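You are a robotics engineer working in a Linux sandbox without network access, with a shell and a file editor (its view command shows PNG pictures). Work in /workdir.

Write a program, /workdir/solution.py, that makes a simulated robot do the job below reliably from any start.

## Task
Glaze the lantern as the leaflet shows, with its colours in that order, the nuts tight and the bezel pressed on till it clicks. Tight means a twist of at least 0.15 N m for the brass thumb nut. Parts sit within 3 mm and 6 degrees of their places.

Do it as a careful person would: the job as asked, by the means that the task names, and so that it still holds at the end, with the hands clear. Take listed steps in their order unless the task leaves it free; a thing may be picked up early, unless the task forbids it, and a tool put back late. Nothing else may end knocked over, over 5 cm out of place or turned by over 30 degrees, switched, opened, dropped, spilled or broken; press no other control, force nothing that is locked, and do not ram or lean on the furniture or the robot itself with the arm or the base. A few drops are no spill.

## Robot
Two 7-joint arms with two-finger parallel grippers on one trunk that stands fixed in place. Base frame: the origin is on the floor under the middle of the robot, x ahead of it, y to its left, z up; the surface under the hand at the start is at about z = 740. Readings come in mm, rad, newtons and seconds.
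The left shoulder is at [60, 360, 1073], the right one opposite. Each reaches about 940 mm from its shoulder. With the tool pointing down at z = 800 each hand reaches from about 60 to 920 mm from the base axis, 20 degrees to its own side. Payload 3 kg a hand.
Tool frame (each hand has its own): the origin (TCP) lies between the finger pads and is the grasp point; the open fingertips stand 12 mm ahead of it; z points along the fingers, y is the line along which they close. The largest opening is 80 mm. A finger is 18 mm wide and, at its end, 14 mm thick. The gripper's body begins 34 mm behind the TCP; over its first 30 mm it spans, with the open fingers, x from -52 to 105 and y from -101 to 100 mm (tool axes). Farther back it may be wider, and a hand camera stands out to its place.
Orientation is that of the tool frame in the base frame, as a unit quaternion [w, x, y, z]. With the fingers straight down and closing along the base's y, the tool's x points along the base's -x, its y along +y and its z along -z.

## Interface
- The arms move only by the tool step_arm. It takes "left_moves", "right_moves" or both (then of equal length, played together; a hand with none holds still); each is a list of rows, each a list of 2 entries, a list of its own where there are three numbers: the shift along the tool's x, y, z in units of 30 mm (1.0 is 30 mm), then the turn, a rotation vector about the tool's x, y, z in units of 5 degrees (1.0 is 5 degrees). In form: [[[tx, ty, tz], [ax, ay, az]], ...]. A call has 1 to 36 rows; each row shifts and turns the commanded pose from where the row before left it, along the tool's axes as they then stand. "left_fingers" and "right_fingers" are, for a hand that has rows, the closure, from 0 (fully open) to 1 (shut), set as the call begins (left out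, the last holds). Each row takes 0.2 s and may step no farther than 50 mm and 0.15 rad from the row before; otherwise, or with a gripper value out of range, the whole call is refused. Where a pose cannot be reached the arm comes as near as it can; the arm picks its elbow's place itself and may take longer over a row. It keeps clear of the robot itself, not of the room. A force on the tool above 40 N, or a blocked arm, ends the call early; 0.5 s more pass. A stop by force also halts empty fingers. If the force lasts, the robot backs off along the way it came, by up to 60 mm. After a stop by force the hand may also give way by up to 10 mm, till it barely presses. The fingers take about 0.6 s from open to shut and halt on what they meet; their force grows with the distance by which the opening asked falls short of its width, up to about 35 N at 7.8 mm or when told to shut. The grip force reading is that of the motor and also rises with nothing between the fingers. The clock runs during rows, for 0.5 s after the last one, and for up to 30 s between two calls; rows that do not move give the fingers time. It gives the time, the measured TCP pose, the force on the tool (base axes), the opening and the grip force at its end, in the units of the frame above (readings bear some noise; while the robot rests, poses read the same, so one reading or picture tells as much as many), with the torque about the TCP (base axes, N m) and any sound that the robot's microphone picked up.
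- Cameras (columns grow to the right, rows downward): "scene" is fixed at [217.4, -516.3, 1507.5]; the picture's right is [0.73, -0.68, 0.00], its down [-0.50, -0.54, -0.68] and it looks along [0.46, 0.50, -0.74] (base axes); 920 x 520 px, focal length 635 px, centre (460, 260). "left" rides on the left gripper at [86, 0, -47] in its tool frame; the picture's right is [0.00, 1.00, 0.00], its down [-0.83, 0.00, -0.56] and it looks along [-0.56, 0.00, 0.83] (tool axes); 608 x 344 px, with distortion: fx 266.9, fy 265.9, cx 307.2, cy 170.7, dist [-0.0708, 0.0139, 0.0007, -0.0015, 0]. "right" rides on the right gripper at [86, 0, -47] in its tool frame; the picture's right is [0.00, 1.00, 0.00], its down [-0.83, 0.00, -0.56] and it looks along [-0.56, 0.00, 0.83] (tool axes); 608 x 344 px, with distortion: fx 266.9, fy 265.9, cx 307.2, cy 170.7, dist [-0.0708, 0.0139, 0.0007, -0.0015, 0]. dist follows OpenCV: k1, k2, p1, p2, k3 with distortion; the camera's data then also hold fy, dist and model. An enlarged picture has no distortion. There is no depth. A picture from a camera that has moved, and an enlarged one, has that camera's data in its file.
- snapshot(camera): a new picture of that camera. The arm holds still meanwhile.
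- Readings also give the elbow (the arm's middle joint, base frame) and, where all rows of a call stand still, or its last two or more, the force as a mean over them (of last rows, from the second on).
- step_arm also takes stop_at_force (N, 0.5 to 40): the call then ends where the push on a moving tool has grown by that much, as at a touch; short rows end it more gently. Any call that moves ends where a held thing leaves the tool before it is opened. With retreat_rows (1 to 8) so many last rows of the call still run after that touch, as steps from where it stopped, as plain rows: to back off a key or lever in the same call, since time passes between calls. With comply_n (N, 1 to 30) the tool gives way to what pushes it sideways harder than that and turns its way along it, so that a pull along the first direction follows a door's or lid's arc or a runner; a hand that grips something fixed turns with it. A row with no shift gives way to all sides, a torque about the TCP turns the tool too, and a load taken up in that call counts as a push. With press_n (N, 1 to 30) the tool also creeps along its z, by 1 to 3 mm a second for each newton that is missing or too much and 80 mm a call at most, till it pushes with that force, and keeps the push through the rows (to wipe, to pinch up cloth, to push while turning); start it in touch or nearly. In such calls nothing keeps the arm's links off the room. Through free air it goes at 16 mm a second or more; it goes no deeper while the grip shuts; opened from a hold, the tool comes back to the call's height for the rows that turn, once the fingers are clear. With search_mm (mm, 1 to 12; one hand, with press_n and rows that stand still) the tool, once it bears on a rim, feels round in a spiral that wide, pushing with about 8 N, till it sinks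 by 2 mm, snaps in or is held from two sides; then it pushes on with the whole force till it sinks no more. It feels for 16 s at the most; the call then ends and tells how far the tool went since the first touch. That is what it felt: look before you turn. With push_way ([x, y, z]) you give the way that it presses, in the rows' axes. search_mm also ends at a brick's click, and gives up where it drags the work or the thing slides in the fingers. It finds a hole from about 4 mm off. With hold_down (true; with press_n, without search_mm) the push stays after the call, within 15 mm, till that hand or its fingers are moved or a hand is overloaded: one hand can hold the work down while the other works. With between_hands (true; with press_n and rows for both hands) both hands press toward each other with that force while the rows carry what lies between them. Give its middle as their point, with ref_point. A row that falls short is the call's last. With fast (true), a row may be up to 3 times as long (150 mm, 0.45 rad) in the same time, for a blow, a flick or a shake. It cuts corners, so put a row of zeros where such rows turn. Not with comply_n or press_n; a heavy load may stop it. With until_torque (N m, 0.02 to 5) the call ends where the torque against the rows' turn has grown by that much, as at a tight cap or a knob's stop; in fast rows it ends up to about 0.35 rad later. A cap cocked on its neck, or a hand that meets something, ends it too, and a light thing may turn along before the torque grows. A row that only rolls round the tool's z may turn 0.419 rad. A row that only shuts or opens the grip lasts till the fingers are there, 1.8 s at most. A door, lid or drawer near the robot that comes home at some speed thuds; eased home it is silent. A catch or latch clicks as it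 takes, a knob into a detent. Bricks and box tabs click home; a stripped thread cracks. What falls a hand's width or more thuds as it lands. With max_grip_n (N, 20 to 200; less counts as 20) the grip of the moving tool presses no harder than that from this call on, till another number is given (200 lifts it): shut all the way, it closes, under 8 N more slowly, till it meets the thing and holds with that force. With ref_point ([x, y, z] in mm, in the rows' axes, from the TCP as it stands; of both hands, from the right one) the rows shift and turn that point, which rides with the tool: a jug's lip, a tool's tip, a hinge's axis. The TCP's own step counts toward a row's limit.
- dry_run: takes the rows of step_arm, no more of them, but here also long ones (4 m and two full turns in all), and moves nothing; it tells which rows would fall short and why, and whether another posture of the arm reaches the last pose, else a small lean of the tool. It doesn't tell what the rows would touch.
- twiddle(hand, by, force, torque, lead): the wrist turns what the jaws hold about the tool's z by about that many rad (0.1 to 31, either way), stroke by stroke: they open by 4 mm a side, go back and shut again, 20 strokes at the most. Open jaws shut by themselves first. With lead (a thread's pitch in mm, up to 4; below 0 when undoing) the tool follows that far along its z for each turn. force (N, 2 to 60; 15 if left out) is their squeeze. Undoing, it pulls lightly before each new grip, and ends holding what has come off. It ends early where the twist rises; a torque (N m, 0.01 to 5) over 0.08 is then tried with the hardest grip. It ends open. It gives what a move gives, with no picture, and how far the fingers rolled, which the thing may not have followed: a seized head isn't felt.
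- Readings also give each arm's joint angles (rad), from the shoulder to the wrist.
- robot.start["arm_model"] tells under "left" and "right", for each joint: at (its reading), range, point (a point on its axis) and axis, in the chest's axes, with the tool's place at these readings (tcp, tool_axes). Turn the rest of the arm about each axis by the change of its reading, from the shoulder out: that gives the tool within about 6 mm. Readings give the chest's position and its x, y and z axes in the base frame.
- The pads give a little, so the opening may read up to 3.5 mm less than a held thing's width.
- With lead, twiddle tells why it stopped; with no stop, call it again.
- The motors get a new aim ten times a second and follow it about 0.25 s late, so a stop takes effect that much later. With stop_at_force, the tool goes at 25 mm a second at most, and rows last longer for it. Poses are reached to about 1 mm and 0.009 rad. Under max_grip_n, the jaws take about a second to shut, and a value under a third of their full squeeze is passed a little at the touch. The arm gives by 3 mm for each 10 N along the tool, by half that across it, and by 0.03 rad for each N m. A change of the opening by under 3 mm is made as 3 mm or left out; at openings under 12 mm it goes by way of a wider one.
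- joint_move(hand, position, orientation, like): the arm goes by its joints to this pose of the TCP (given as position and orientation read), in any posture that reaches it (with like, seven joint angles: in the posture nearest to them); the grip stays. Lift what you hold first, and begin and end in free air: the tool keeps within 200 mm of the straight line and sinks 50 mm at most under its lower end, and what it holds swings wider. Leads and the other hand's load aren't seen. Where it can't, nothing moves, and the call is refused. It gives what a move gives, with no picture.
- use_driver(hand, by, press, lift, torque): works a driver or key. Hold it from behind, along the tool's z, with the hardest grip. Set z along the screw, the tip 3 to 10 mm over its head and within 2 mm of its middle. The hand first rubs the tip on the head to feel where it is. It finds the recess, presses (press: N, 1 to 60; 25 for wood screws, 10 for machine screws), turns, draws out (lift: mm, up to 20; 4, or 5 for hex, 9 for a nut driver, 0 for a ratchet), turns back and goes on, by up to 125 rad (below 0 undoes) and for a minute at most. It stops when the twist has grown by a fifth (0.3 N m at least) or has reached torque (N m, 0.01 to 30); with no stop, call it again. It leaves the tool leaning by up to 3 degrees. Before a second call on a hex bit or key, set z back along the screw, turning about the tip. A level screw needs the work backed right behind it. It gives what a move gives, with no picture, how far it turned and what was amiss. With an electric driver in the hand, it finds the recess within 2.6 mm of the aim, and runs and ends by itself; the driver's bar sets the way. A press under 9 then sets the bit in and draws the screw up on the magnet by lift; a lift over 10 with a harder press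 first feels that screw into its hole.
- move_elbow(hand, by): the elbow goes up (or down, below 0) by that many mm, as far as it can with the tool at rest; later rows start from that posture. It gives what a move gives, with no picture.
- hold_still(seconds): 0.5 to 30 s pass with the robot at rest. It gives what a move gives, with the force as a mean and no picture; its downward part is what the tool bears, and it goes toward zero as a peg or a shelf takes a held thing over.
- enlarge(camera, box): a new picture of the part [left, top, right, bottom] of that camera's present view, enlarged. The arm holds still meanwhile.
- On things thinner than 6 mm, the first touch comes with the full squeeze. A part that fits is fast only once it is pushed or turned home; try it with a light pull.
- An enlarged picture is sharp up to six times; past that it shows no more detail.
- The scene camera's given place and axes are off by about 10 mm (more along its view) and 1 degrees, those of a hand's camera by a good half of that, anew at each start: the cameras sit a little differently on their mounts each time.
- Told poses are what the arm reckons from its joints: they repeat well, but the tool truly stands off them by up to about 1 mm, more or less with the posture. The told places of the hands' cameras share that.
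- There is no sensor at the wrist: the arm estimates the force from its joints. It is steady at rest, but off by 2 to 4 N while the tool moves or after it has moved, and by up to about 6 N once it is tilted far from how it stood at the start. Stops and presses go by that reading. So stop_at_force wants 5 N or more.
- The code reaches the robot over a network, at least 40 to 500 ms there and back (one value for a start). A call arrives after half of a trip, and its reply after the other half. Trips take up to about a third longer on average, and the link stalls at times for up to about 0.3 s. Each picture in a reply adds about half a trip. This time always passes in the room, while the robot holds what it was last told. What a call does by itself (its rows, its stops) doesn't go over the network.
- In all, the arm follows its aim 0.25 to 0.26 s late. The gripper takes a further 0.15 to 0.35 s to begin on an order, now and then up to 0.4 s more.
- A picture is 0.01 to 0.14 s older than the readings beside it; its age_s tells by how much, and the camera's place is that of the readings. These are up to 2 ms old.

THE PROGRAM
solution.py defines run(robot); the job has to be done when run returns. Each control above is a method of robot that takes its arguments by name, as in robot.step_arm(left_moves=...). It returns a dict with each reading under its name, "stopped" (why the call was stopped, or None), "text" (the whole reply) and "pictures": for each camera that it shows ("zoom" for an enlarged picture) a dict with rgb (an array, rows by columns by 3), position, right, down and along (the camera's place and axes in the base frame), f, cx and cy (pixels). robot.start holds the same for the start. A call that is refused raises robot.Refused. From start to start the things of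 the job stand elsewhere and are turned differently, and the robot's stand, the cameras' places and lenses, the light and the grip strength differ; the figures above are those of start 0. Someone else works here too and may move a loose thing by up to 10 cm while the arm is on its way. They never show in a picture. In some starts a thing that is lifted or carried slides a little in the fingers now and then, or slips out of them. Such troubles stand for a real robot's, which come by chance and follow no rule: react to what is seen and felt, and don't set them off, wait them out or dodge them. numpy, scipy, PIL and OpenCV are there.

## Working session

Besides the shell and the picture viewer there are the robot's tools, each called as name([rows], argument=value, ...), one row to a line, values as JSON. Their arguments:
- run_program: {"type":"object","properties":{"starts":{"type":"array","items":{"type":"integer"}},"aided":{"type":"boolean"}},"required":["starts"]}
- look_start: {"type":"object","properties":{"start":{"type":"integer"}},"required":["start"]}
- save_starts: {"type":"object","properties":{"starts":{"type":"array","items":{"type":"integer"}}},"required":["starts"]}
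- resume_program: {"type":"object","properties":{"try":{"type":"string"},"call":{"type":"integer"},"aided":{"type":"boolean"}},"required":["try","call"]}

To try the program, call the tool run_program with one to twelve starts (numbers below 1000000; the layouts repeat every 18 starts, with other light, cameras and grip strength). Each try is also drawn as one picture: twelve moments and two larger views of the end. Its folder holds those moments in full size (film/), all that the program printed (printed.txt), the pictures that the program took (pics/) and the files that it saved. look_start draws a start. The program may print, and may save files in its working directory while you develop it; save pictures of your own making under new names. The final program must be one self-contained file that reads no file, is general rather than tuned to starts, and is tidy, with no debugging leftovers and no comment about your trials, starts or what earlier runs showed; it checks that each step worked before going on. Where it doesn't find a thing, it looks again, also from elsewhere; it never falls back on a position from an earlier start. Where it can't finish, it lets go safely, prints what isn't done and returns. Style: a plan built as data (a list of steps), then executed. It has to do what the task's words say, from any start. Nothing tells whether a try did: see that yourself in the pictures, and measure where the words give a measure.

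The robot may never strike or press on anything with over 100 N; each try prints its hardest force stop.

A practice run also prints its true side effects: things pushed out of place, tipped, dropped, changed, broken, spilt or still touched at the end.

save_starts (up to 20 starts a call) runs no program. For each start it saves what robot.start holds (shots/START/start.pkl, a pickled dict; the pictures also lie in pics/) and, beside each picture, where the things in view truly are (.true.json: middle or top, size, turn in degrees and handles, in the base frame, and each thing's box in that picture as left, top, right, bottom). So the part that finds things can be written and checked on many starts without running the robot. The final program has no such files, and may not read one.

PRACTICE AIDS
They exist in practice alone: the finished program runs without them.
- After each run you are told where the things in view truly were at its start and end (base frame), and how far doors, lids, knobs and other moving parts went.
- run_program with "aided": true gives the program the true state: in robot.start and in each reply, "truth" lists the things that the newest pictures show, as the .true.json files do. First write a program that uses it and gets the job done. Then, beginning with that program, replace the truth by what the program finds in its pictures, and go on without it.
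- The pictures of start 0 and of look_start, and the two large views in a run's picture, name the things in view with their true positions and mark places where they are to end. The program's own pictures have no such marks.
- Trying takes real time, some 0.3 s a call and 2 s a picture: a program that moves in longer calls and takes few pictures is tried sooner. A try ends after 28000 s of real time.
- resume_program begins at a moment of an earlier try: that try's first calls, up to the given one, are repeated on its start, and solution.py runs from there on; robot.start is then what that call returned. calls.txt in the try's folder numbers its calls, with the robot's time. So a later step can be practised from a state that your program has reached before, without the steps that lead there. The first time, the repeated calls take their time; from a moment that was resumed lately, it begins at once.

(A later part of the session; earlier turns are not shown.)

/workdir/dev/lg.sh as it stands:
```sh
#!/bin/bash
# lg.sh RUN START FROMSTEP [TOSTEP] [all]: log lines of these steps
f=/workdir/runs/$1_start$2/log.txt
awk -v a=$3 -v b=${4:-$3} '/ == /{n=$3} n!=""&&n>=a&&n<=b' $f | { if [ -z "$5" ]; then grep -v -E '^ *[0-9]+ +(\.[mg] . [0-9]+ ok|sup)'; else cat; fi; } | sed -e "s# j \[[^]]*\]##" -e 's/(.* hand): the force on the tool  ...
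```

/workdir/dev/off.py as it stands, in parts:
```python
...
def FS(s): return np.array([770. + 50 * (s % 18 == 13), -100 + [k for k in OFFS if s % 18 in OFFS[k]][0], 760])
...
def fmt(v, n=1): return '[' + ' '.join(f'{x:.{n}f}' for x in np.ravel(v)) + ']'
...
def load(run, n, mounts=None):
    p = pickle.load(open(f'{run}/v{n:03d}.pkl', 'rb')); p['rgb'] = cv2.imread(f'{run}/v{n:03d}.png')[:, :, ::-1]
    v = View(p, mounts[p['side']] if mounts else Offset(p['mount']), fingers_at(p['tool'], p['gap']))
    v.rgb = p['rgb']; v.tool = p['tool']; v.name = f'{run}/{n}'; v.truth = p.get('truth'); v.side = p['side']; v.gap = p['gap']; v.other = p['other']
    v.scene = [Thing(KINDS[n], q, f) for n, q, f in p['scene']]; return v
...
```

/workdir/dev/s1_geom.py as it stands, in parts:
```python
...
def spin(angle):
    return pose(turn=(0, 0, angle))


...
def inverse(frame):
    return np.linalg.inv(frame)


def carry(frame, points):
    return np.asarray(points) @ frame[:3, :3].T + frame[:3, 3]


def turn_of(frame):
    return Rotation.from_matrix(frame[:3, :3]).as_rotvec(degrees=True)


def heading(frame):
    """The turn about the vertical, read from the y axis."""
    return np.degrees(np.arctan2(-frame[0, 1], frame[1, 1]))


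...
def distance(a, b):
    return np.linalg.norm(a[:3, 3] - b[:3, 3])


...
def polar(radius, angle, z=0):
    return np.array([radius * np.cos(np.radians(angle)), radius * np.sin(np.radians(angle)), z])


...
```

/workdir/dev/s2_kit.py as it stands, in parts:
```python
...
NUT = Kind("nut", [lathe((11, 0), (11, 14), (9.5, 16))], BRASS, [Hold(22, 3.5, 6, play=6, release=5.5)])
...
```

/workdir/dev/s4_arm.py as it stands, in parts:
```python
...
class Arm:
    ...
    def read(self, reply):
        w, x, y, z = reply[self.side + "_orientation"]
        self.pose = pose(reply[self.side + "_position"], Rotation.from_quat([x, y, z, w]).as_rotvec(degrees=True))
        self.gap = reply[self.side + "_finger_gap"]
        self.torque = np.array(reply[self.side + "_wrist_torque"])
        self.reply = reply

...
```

View /tmp/a.png

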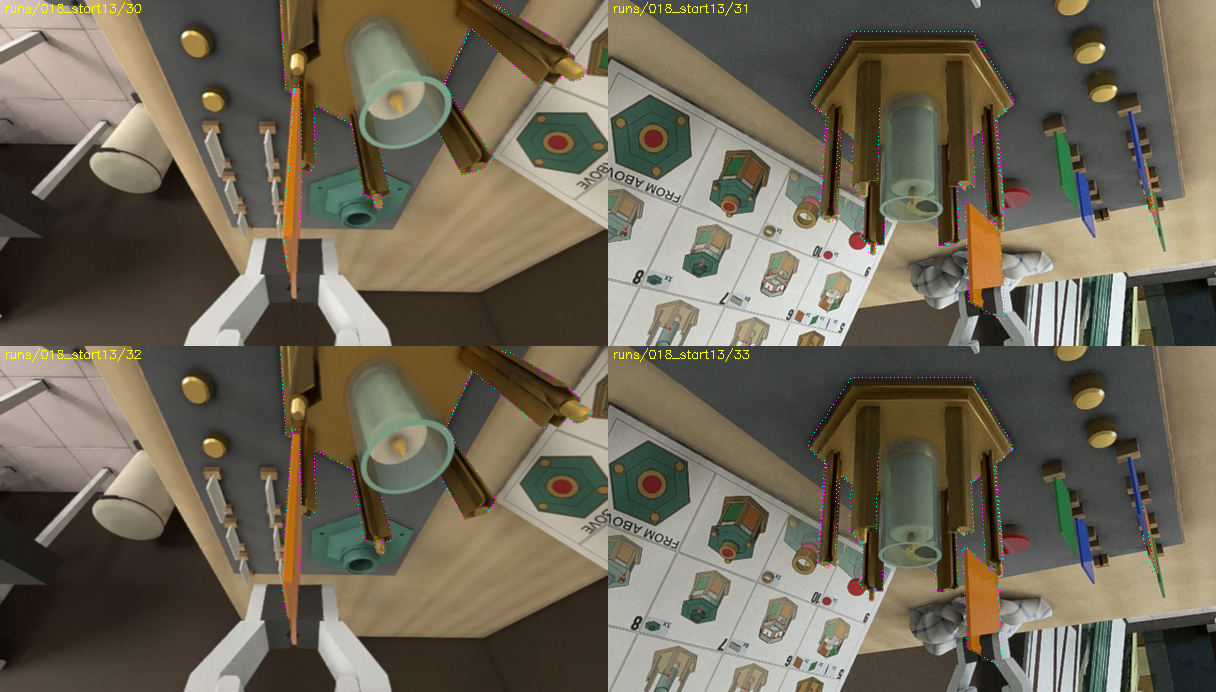

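```bash
cd /workdir; cat > dev/st1.py <<'EOF'
exec(open('/workdir/dev/off.py').read())
import re
num=lambda s:np.array(s.split(),float)
rows=[]
for f in sorted(glob.glob(f'runs/{sys.argv[1]}_start*/log.txt')):
    s=int(f.split('start')[1].split('/')[0]); F=FS(s); out=[]
    for blk in open(f).read().split(' == ')[1:]:
        h=blk.split('\n')[0]; n=int(h.split()[0])
        if not 2<=n<=13: continue
        ang=[180,240,300,0,60,120,0,60,300,120,240,180][n-2]
        hv=re.findall(r'hover v(\d+) sup (\S+) d \[(.*?)\] base d \[.*?\] at \[(.*?)\] true-est \[(.*?)\]',blk)
        tries=len(re.findall(r'\.F . \d\d ',blk))
        if not hv: continue
        v,sup,d,at,te=hv[0]; at=num(at); te=num(te)
        seat_err=at[:3]+polar(60.6,ang+at[3])-F-polar(60.6,ang); rel=seat_err+te
        rad,tan=rel@polar(1,ang),rel@polar(1,ang+90)
        rows.append((rad,tan,rel[2],*num(d))); out.append(f"{'LR'['right' in h]}{rad:+.1f},{tan:+.1f}"+('' if tries==1 else f'*{tries}'))
    print(s,' '.join(out))
r=np.array(rows); print('mean',fmt(r.mean(0),2),'sd',fmt(r.std(0),2))
EOF
python3 dev/st1.py 018; grep -h " check" runs/018_start*/log.txt | awk '{print $5}' | sort -n | head -12 | xargs;  grep -h " hover" runs/018_start*/log.txt | awk '{print $5}' | sort -n | head -12 | xargs; grep -h elbow runs/018_start*/log.txt | awk 'NR%4==0' | cut -c1-120
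```

```text
0 R+0.6,-1.3*2 R+0.7,+2.3 R-0.4,-0.1 R+0.5,-0.5 R+0.3,+0.8 R+0.1,+0.0 R-0.3,-1.0 R+0.1,+0.0 R-0.0,-0.3 R+0.2,-0.0 R+0.4,+1.0 R-0.4,+0.4
11 
12 L+0.1,-0.5 R-1.3,-0.4 R+0.3,+0.3 R-0.2,+0.6 L-0.2,-0.2 L-1.0,+0.6 R+0.2,+0.5 L-0.4,-0.2 R+0.5,+0.3 R+0.3,-0.1 R-0.4,-0.6 R+0.6,-1.1
13 L+0.5,+2.2*6
3 R-0.9,-0.4 R-0.9,-0.1 R+0.5,+0.3 R+0.6,+0.1 R+0.7,+1.0 R-1.0,-0.7 R+0.4,-0.7 R+0.1,-0.8 R+0.3,+0.2 R-0.0,-0.5 R+0.8,+0.6 R+0.2,-0.7
5 R-0.1,-0.2 R-0.2,-0.6 R+1.2,-0.2 R+1.0,+0.3 R+1.1,+1.8 R+0.1,+0.4 R+0.6,+0.4 R+0.9,+0.0 R+0.6,-0.5 R-0.7,-0.3*2 R+0.4,+0.3 R-0.9,-0.7
6 L+0.3,-0.2 R-0.1,-0.6 R+1.1,+0.5 R+0.5,-0.2 R-0.2,-0.1 R+0.2,+0.5 R+0.1,-0.6 R+0.3,+0.0 R+0.6,+0.1 R-0.3,+0.1 R-0.7,-1.0 R+0.1,-0.7
8 R-0.4,+0.4 R-0.2,+0.3 R+0.9,+0.8 R-0.1,+0.1 R+0.6,+1.3*2 R-0.1,-0.2 R+0.4,-0.4 R+0.5,-0.1 R+0.5,-0.2 R-0.6,+0.5 R+0.3,+0.2 R-0.5,+0.3
mean [0.12 0.03 -0.59 -0.57 -0.15 0.09 -0.10 -0.18 -0.28] sd [0.55 0.68 0.59 0.94 0.83 1.77 0.54 0.44 0.42]
0.00 0.00 0.18 0.18 0.19 0.20 0.22 0.25 0.26 0.27 0.27 0.30
0.10 0.13 0.22 0.30 0.31 0.37 0.39 0.39 0.39 0.41 0.41 0.41
 574    elbow r [1.4 0.1 -0.9 2.2 0.1 0.9 0.8] [1.4 0.1 -0.9 2.1 0.1 0.9 0.8] [0.1 0.0 -0.1]
 600    elbow r [1.0 -0.0 -0.7 2.3 -0.0 0.9 -0.2] [1.0 -0.0 -0.7 2.2 -0.0 0.9 -0.2] [0.1 0.2 -0.1]
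  46    elbow l [0.2 0.9 0.6 1.0 -0.6 1.1 -2.7] [0.3 0.9 0.4 1.0 -0.4 1.0 -2.8] [-0.4 -0.2 0.2]
 436    elbow l [0.3 0.1 -0.6 2.0 0.1 1.0 -0.4] [0.3 0.1 -0.6 2.0 0.1 1.0 -0.4] [0.1 0.0 0.1]
 535    elbow l [0.9 0.0 -0.6 2.2 0.8 0.6 -1.4] [0.9 0.0 -0.6 2.2 0.8 0.6 -1.4] [0.0 0.0 0.0]
1142    elbow l [0.2 0.1 -0.6 2.0 0.1 1.0 -0.4] [0.2 0.1 -0.6 2.0 0.1 1.0 -0.4] [0.0 -0.3 0.1]
  49    elbow l [0.2 0.9 0.6 1.0 -0.6 1.1 -2.7] [0.5 0.9 0.1 1.0 -0.2 1.0 -2.8] [-0.3 -0.7 0.3]
 196    elbow l [1.2 0.2 -0.8 2.1 0.9 0.6 -1.3] [1.2 0.2 -0.8 2.1 0.9 0.6 -1.3] [0.1 0.0 0.1]
 304    elbow l [0.4 0.2 -0.8 2.0 0.1 1.0 -0.5] [0.4 0.2 -0.8 2.0 0.1 1.0 -0.5] [0.1 -0.4 0.0]
1372    elbow l [0.4 0.2 -0.8 2.0 0.1 1.0 -0.4] [0.4 0.2 -0.8 2.0 0.1 1.0 -0.4] [0.0 -0.3 0.1]
 904    elbow r [-0.2 0.7 0.6 1.7 -0.4 1.0 -2.9] [-0.1 0.6 0.5 1.7 -0.3 0.9 -3.0] [-0.1 0.3 0.0]
  29    elbow r [-0.2 0.6 0.6 1.5 -0.5 0.9 -2.5] [-0.1 0.6 0.4 1.5 -0.4 0.8 -2.6] [-0.6 -0.7 -0.1]
```

```bash
cd /workdir; for s in 3 5 6 8 12; do echo "start $s"; awk '/ == 1[5-7]/{printf "\n%s %s: ", $3,$6} /\.T /{ for(i=1;i<=NF;i++) if($i=="Tz") t=$(i+1); printf "%s%s ", (index($0,"torque")||index($0,"twist")||$5=="NO"?"!":""), t}' runs/018_start$s/log.txt; echo; done; dev/lg.sh 018 8 15 15 all | cut -c1-170 | tail -22; grep -h "\.T .* NO" runs/018_start8/log.txt | head -2 | cut -c100-
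```

```text
start 3

15 right: 0.08 0.06 0.01 0.05 0.03 0.00 0.16 0.18 0.07 0.12 0.09 0.49 0.07 0.14 0.00 -0.04 0.13 0.06 0.14 0.13 0.15 0.12 0.09 0.06 0.11 0.10 0.07 0.31 0.12 0.11 0.00 0.16 
16 left: 0.04 0.12 0.12 0.17 0.12 0.03 0.18 0.12 0.08 0.15 0.04 0.20 0.01 0.05 -0.04 0.00 0.12 0.12 0.11 0.08 0.13 0.23 0.18 0.20 0.30 0.13 0.12 
17 right: 0.02 -0.10 0.06 0.04 -0.07 0.12 0.08 -0.04 -0.15 -0.01 0.03 0.00 0.16 -0.08 0.09 -0.10 0.12 0.17 -0.02 0.23 !-0.14 !0.10 !0.16 !0.12 
start 5

15 right: 
15 right: -0.17 -0.18 -0.15 -0.01 -0.17 0.02 -0.14 -0.05 -0.08 !-0.04 -0.11 !0.14 -0.02 -0.03 !0.13 -0.10 -0.02 -0.04 -0.15 -0.11 !0.00 !-0.05 -0.06 !0.08 !0.03 !-0.12 !0.17 !0.08 !0.01 !0.02 
16 right: -0.02 
16 right: !0.01 
16 right: !0.00 
16 right: 
16 right: 
start 6

15 right: -0.08 -0.14 -0.05 0.12 -0.01 0.06 0.04 !0.17 0.01 -0.10 -0.07 0.09 0.18 -0.05 -0.09 -0.05 -0.16 
start 8

15 right: 0.03 -0.01 -0.08 0.02 -0.02 0.01 -0.10 0.02 0.05 -0.06 -0.04 -0.03 0.06 0.18 -0.07 -0.04 0.08 -0.09 0.12 0.23 0.05 !-0.13 !-0.07 !-0.09 
16 right: 0.02 0.05 -0.05 0.00 0.04 0.01 0.20 0.02 -0.01 0.07 0.07 0.11 0.00 0.04 -0.01 0.06 -0.03 0.17 -0.03 -0.07 0.03 0.03 !0.00 !-0.04 0.32 0.21 !0.03 0.11 !0.16 0.15 
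17 right: 0.06 0.03 0.02 -0.05 0.06 0.00 0.06 0.05 0.03 -0.03 0.04 !-0.12 -0.04 -0.06 0.07 0.01 -0.07 -0.11 0.01 0.02 -0.10 -0.04 !-0.05 !0.07 !0.06 !-0.13 -0.03 !-0.02 !-0.03 !-0.10 !-0.05 -0.02 
start 12

15 right: 0.17 0.11 0.12 -0.04 0.02 0.10 0.13 0.10 -0.01 !-0.01 0.17 0.10 0.02 0.14 0.07 0.03 !0.05 0.14 0.17 0.14 0.07 0.03 0.01 0.04 !0.10 0.02 0.01 0.12 !0.07 !0.05 !0.10 0.02 0.22 0.23 !0.15 !0.00 
15 right: 
 749 .T r 14 ok [825.5 -211.3 899.6] y-25 e [-3.3 3.9 -0.3] 0.4 F [3 7 -0] Tz 0.23 gap 20.5 
 751 .g r 1 ok [825.8 -211.2 900.9] y-25 e [-3.0 4.0 1.0] 0.3 F [1 1 2] Tz 0.00 gap 27.4 
 753 .m r 6 ok [827.8 -215.2 900.2] y84 e [-3.7 0.5 0.3] 0.6 F [-0 0 1] Tz 0.05 gap 27.6 
 755 .g r 1 ok [828.2 -215.3 900.1] y84 e [-3.3 0.4 0.2] 0.8 F [0 -2 2] Tz 0.03 gap 20.7 
 758 .T r 14 ok [826.2 -211.8 899.5] y-26 e [-2.6 3.4 -0.4] 0.8 F [8 4 0] Tz 0.05 gap 20.5 
 760 .g r 1 ok [826.3 -211.4 900.4] y-26 e [-2.5 3.8 0.5] 0.6 F [2 1 2] Tz 0.02 gap 27.3 
 762 .m r 6 ok [826.9 -215.1 900.1] y84 e [-4.6 0.6 0.2] 0.6 F [-1 1 3] Tz 0.00 gap 27.6 
 763 .g r 1 ok [827.9 -215.1 900.2] y84 e [-3.6 0.6 0.3] 0.5 F [4 1 2] Tz -0.03 gap 20.5 
 766 .T r 14 NO [826.0 -214.4 900.0] y39 e [-2.8 0.8 0.1] 64.0 F [-0 0 2] Tz -0.13 gap 20.7 row 7 (right hand): the torque grew by the amount asked; the commanded pose is
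 767 .g r 1 ok [826.1 -214.4 900.0] y39 e [0.1 0.0 0.0] 0.2 F [-1 1 0] Tz 0.00 gap 27.6 
 769 .m r 3 ok [831.2 -215.0 900.1] y85 e [-0.3 0.7 0.2] 0.8 F [-3 2 2] Tz 0.06 gap 28.1 
 770 .g r 1 ok [829.0 -214.8 899.4] y85 e [-2.5 0.9 -0.5] 0.6 F [-9 2 2] Tz -0.08 gap 21.1 
 772 .T r 37 NO [828.1 -215.7 899.4] y73 e [-0.7 -0.5 -0.5] 98.8 F [-0 1 0] Tz -0.07 gap 20.5 row 6 (right hand): the torque grew by the amount asked; the commanded pose 
 773 .g r 1 ok [828.1 -215.8 899.4] y73 e [0.0 -0.1 0.0] 0.0 F [0 1 0] Tz 0.00 gap 27.6 
 774 .m r 1 ok [831.4 -215.9 899.6] y85 e [-0.1 -0.2 -0.3] 0.1 F [-1 2 -1] Tz -0.13 gap 27.6 
 775 .g r 1 ok [829.1 -215.1 899.3] y85 e [-2.4 0.6 -0.6] 0.4 F [-9 1 2] Tz -0.03 gap 21.1 
 778 .T r 37 NO [828.2 -216.0 899.2] y72 e [-0.6 -0.8 -0.7] 97.6 F [0 1 0] Tz -0.09 gap 20.5 row 6 (right hand): the torque grew by the amount asked; the commanded pose i
 779 .m r 4 ok [828.0 -214.9 899.2] y63 e [-2.9 1.1 -0.7] 0.7 F [-11 1 -1] Tz 0.17 gap 21.1 
 781 .g r 1 ok [828.0 -214.9 899.2] y63 e [-2.9 1.1 -0.7] 0.7 F [-0 1 -1] Tz 0.02 gap 27.0 
 782 .m r 5 ok [831.0 -215.8 973.6] y62 e [0.1 0.2 -0.3] 0.2 F [1 2 -1] Tz -0.02 gap 27.0 
 782 sup nut [102, 101] 0.33
 782 check v102 sup 0.33 d [0.7 0.7 1.7 -0.0 0.0 -0.0] base d [-1.0 1.6 0.8 0.1] at [768.4 -247.5 760.2 -0.3] 
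.1 0.9 0.1] row 7 (right hand): the torque grew by the amount asked; the commanded pose is 
[0.0 1.0 0.2] row 6 (right hand): the torque grew by the amount asked; the commanded pose is 
```

```bash
cd /workdir; cat > dev/t7.py <<'EOF'
exec(open('/workdir/dev/off.py').read())
for s,n in [(3,100),(3,105),(3,107),(3,115),(5,106),(5,117),(6,97),(8,100),(12,111),(12,125)]:
    v=load(f'runs/018_start{s}',n); t=min([t for t in v.scene if t.kind is NUT],key=lambda t:distance(t.pose,v.tool))
    tr=min([x for x in v.truth if 'nut' in x['name']],key=lambda x:np.linalg.norm(x['centre']-v.tool[:3,3]))
    print(s,n,tr['centre'],tr['size'],tr['tilt'],'true-model in tool',fmt((tr['centre']-carry(t.pose,(0,0,8)))@v.tool[:3,:3]),'model tilt',fmt(turn_of(inverse(spin(heading(t.pose)))@t.pose)))
v=load('runs/018_start0',109); print([x for x in v.truth if 'nut' in x['name']][0])
cv2.imwrite('/tmp/a.png',np.hstack([cv2.resize(load(f'runs/018_start{s}',n).rgb[y:y+200,x:x+200,::-1],None,fx=2,fy=2,interpolation=cv2.INTER_CUBIC) for s,n,x,y in ((0,109,210,80),(3,98,210,70),(3,100,220,146))]))
EOF
python3 dev/t7.py
```

```text
Traceback (most recent call last):
  File "/workdir/dev/t7.py", line 4, in <module>
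    tr=min([x for x in v.truth if 'nut' in x['name']],key=lambda x:np.linalg.norm(x['centre']-v.tool[:3,3]))
ValueError: min() iterable argument is empty
```

View /tmp/a.png

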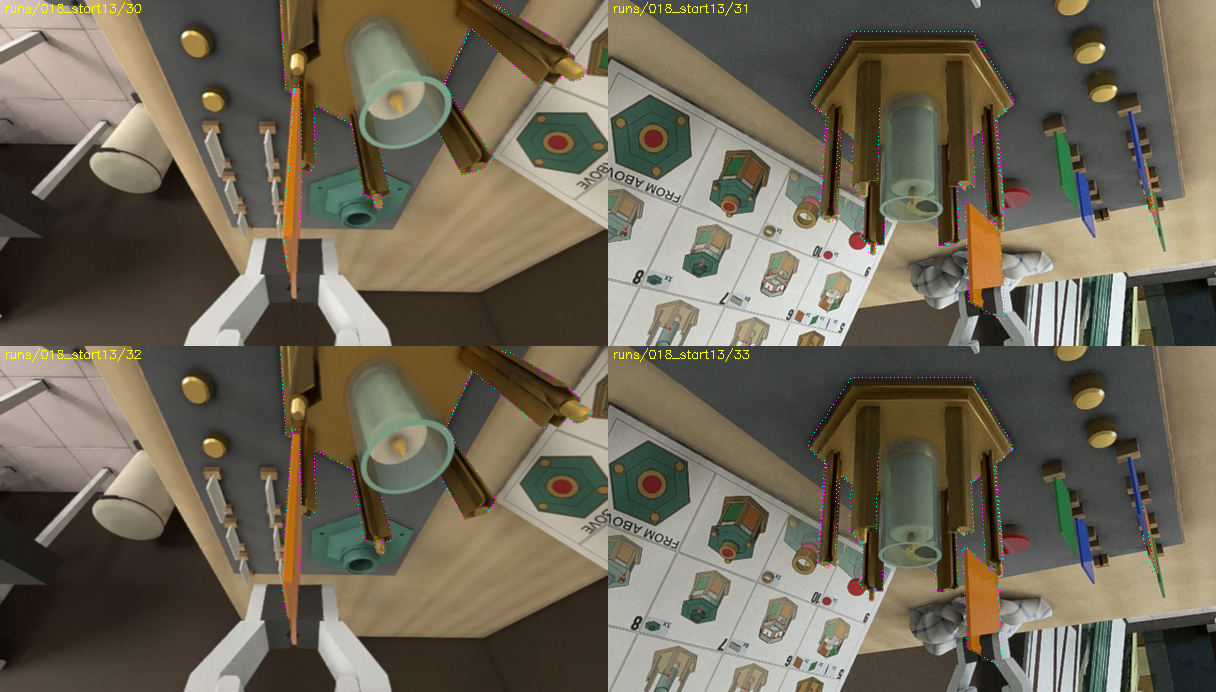

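```bash
cd /workdir; ls dev; wc -l dev/s*.py; cat dev/build.sh; cat dev/s0_head.py dev/s1_geom.py dev/s2_kit.py
```

```text
ba0.py
base.py
build.sh
cal009.pkl
core0.py
dbg.py
e1.py
e10.py
e11.py
e2.py
e3.py
e4.py
e5.py
e6.py
e7.py
e8.py
e9.py
ids.py
kin.py
layout.py
lg.sh
m1.py
m2.py
meas.py
mont.py
off.py
old
ortho.py
p1.py
s0_head.py
s1_geom.py
s2_kit.py
s3_see.py
s4_arm.py
s5_grasp.py
s6_job.py
st1.py
sub.py
t1.py
t2.py
t3.py
t4.py
t5.py
t6.py
t7.py
trace.py
v1.py
v2.py
    5 dev/s0_head.py
   98 dev/s1_geom.py
  104 dev/s2_kit.py
  267 dev/s3_see.py
  162 dev/s4_arm.py
  120 dev/s5_grasp.py
  358 dev/s6_job.py
   19 dev/st1.py
    4 dev/sub.py
 1137 total
#!/bin/bash
# build.sh final | build.sh dev [STOP] [state.pkl]
cd /workdir; cat dev/s[0-9]_*.py > solution.py
if [ "$1" != final ]; then cat dev/trace.py >> solution.py; echo "STOP = ${2:-99}" >> solution.py
if [ -n "$3" ]; then python3 -c "
import pickle;b=open('$3','rb').read();print('STATE = pickle.loads(%r)'%b);import sys;print('resume at call',pickle.loads(b)['call'],file=sys.stderr)" >> solution.py; else echo "STATE = None" >> solution.py; fi; fi
python3 -c "import solution" && wc -l solution.py
"""Glazes the lantern: candle, chimney, six panes, six friezes, roof, three nuts, roundel and bezel.

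The hand cameras find the parts by fitting models to edges. For each step of PLAN a grasp is chosen that fits both
at the part and at its seat; the part is measured over its seat by both cameras, lowered by feel, and checked there.
"""
import itertools
from dataclasses import dataclass, field

import cv2
import numpy as np
from scipy.ndimage import map_coordinates
from scipy.spatial import ConvexHull
from scipy.spatial.transform import Rotation


class Trouble(Exception):
    """A step could not be done."""


# ---------------------------------------------------------------- geometry
# A pose is a 4 x 4 matrix. Lengths are in mm, angles in degrees.

def pose(place=(0, 0, 0), turn=(0, 0, 0)):
    result = np.eye(4)
    result[:3, :3] = Rotation.from_rotvec(turn, degrees=True).as_matrix()
    result[:3, 3] = place
    return result


def spin(angle):
    return pose(turn=(0, 0, angle))


def shifted(frame, by):
    return pose(by) @ frame


def raised(frame, by):
    return shifted(frame, (0, 0, by))


def inverse(frame):
    return np.linalg.inv(frame)


def carry(frame, points):
    return np.asarray(points) @ frame[:3, :3].T + frame[:3, 3]


def turn_of(frame):
    return Rotation.from_matrix(frame[:3, :3]).as_rotvec(degrees=True)


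def heading(frame):
    """The turn about the vertical, read from the y axis."""
    return np.degrees(np.arctan2(-frame[0, 1], frame[1, 1]))


def wrap(angle, period=360):
    return (angle + period / 2) % period - period / 2


def distance(a, b):
    return np.linalg.norm(a[:3, 3] - b[:3, 3])


def attitude(yaw, tilt=0, place=(0, 0, 0)):
    """A tool pose with the fingers down, then tilted toward the direction yaw."""
    return pose(place, (0, 0, yaw)) @ pose(turn=(0, 180 - tilt, 0))


def polar(radius, angle, z=0):
    return np.array([radius * np.cos(np.radians(angle)), radius * np.sin(np.radians(angle)), z])


def ring(radius, z, corners=36, first=0):
    return np.array([polar(radius, first + 360 * i / corners, z) for i in range(corners)])


def lathe(*profile, corners=36, first=0):
    return np.vstack([ring(radius, z, corners, first) for radius, z in profile])


def block(xs, ys, zs):
    return np.array(list(itertools.product(xs, ys, zs)), float)



class Solid:
    """A convex body."""

    def __init__(self, corners):
        self.corners = corners
        self.planes = np.unique(ConvexHull(corners).equations.round(5), axis=0)

    def crossing(self, origins, directions, margin=0):
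        """How far rays run till they enter and leave the body; a ray that misses it enters at infinity."""
        speed = directions @ self.planes[:, :3].T
        speed = np.where(np.abs(speed) < 1e-9, 1e-9, speed)
        run = (margin - origins @ self.planes[:, :3].T - self.planes[:, 3]) / speed
        enter, leave = np.where(speed < 0, run, -np.inf).max(-1), np.where(speed > 0, run, np.inf).min(-1)
        return np.where(enter < leave, enter, np.inf), leave


# ---------------------------------------------------------------- the kit
# Each thing has its origin in the middle of its underside, z up.

POST_RING, FACE_RING = 70.0, 60.6
FLOOR, CUP_RIM, POST_TOP, STUD_TIP = 14.0, 23.0, 116.0, 126.5
PANE_TOP, ROOF_TOP = FLOOR + 70, POST_TOP + 3
NUT_PERCH = 6
STUDS, PLAIN_POSTS = (30, 150, 270), (90, 210, 330)

# A tint is a mix of red, green and blue in which a thing stands out from what lies behind it.
BRASS, RED, GREEN, BLUE = (.8, 0, -1.3), (1, -1, 0), (-.5, 1, -.5), (-.3, -.7, 1)
MINT, WHITE, DARK = (-1.5, 1.5, 0), (-.2, 0, 1), (0, -1, 0)


@dataclass
class Hold:
    """One way to hold a thing: the fingertips reach down to tip, or at least to highest."""
    width: float
    tip: float
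    highest: float
    yaws: tuple = (0,)
    shifts: tuple = (0,)
    drop: float = 6
    play: float = 9
    release: float = 8


@dataclass(eq=False)
class Kind:
    """Shape, look and holds of a thing. Rims are edges within its outline, each with a tint of its own."""
    name: str
    bodies: list
    tint: tuple = DARK
    holds: list = ()
    rims: list = ()
    symmetry: float = 0
    rests: float = 0

    def __post_init__(self):
        self.solids = [Solid(corners) for corners in self.bodies]


@dataclass(eq=False)
class Thing:
    kind: Kind
    pose: np.ndarray
    fitted: bool = False

    def corners(self):
        return carry(self.pose, np.vstack(self.kind.bodies))

    def middle(self):
        return self.corners().mean(0)


def hexagon(*profile):
    return lathe(*profile, corners=6, first=30)


def plate(name, height, tint, came=0):
    """A pane or a frieze. The dark lead came on the lower edge of a frieze shows as a notch."""
    holds = [Hold(3, height - 14, height - 11, (90,), (0, -6, 6, -12, 12, -18, 18), 25),
             Hold(60, height - 9, height - 7, drop=62, play=6)]
    feet = [block((-1.5, 1.5), (22.4 * way, 30 * way), (0, came + 1)) for way in (-1, 1) if came]
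    return Kind(name, [block((-1.5, 1.5), (-30, 30), (came, height)), *feet], tint, holds, symmetry=180)


def posts():
    for angle in STUDS + PLAIN_POSTS:
        foot = polar(POST_RING, angle)
        yield lathe((4.5, FLOOR), (4.5, POST_TOP), corners=12) + foot
        for side in (120, -120):
            groove = np.vstack([block((0, 10.4), (-3.4, 3.4), (FLOOR,)), block((0, 10.4), (-4.25, 4.25), (POST_TOP,))])
            yield carry(pose(foot, (0, 0, angle + side)), groove)


STUD_SET = Kind("studs", [lathe((3, POST_TOP), (3, STUD_TIP - 1), (2.1, STUD_TIP), corners=12) + polar(POST_RING, angle)
                          for angle in STUDS], BRASS)
HOLE_SET = Kind("holes", [], rims=[(ring(3.5, 3, 12) + polar(POST_RING, angle), DARK) for angle in STUDS])
FRAME = Kind("frame", [hexagon((89.3, 0), (89.3, 7)), hexagon((84, 0), (84, FLOOR)), *posts(), *STUD_SET.bodies],
             BRASS, symmetry=120)
CANDLE = Kind("candle", [lathe((18, 0), (18, 74), (16.5, 75.5))], WHITE, [Hold(36, 60, 64)])
CHIMNEY = Kind("chimney", [lathe((25.5, 0), (25.5, 94.5))], MINT, [Hold(51, 79, 83)], [(ring(25.5, 94.5), MINT)])
ORANGE_PANE, GREEN_PANE = plate("orange pane", 70, RED), plate("green pane", 70, GREEN)
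BLUE_PANE, FRIEZE = plate("blue pane", 70, BLUE), plate("frieze", 30, WHITE, 4)
ROOF = Kind("roof", [hexagon((87.4, 0), (87.4, 3)), hexagon((56, 3), (31, 21)), lathe((25.5, 20), (25.5, 38))], MINT,
            [Hold(51, 25, 30, tuple(range(0, 120, 15)), drop=2)], HOLE_SET.rims, symmetry=120)
NUT = Kind("nut", [lathe((11, 0), (11, 14), (9.5, 16))], BRASS, [Hold(22, 3.5, 6, play=6, release=5.5)])
ROUNDEL = Kind("roundel", [lathe((22.5, 0), (22.5, 4.3))], RED, [Hold(45, .5, 2, drop=8)], rests=18)
BEZEL = Kind("bezel", [lathe((29.6, 0), (29.6, 19.3))], BRASS, [Hold(59, 5, 10, drop=0, play=8)])
PARTS = {ROOF: 1, ORANGE_PANE: 2, GREEN_PANE: 2, BLUE_PANE: 2, CANDLE: 1, FRIEZE: 6, BEZEL: 1, ROUNDEL: 1, NUT: 3,
         CHIMNEY: 1}

# The board, and the room behind it where the leaflet leans, in the axes of the frame as it first stands.
SURROUNDINGS = Kind("surroundings", [block((-900, 900), (-900, 900), (-300, 0)),
                                     np.vstack([block((126, 400), (-240, 240), (0,)), block((245, 400), (-240, 240), (255,))])])
FINGER = Kind("finger", [block((-9, 9), (0, 14.5), (-5, 12.3)),
                         np.vstack([block((-9, 9), (0, 14.5), (-5,)), block((-11, 11), (0, 26), (-22, -36))])])
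HAND = Kind("hand", [np.vstack([block((-19, 19), (-101, 101), (-34,)), block((-32, 32), (-101, 101), (-110,))]),
                     block((-52, -30), (-16, 16), (-81, -45)), block((19, 112), (-12, 12), (-83, -49))])
HOLDER = Kind("holder", [block((-10, 10), (22 * way, 41 * way), (0, 14)) for way in (-1, 1)])
SHUT_PADS = Kind("pads", [], rims=[(block((9,), (-9.4, 9.4), (-6, 9.6)), DARK)])
```

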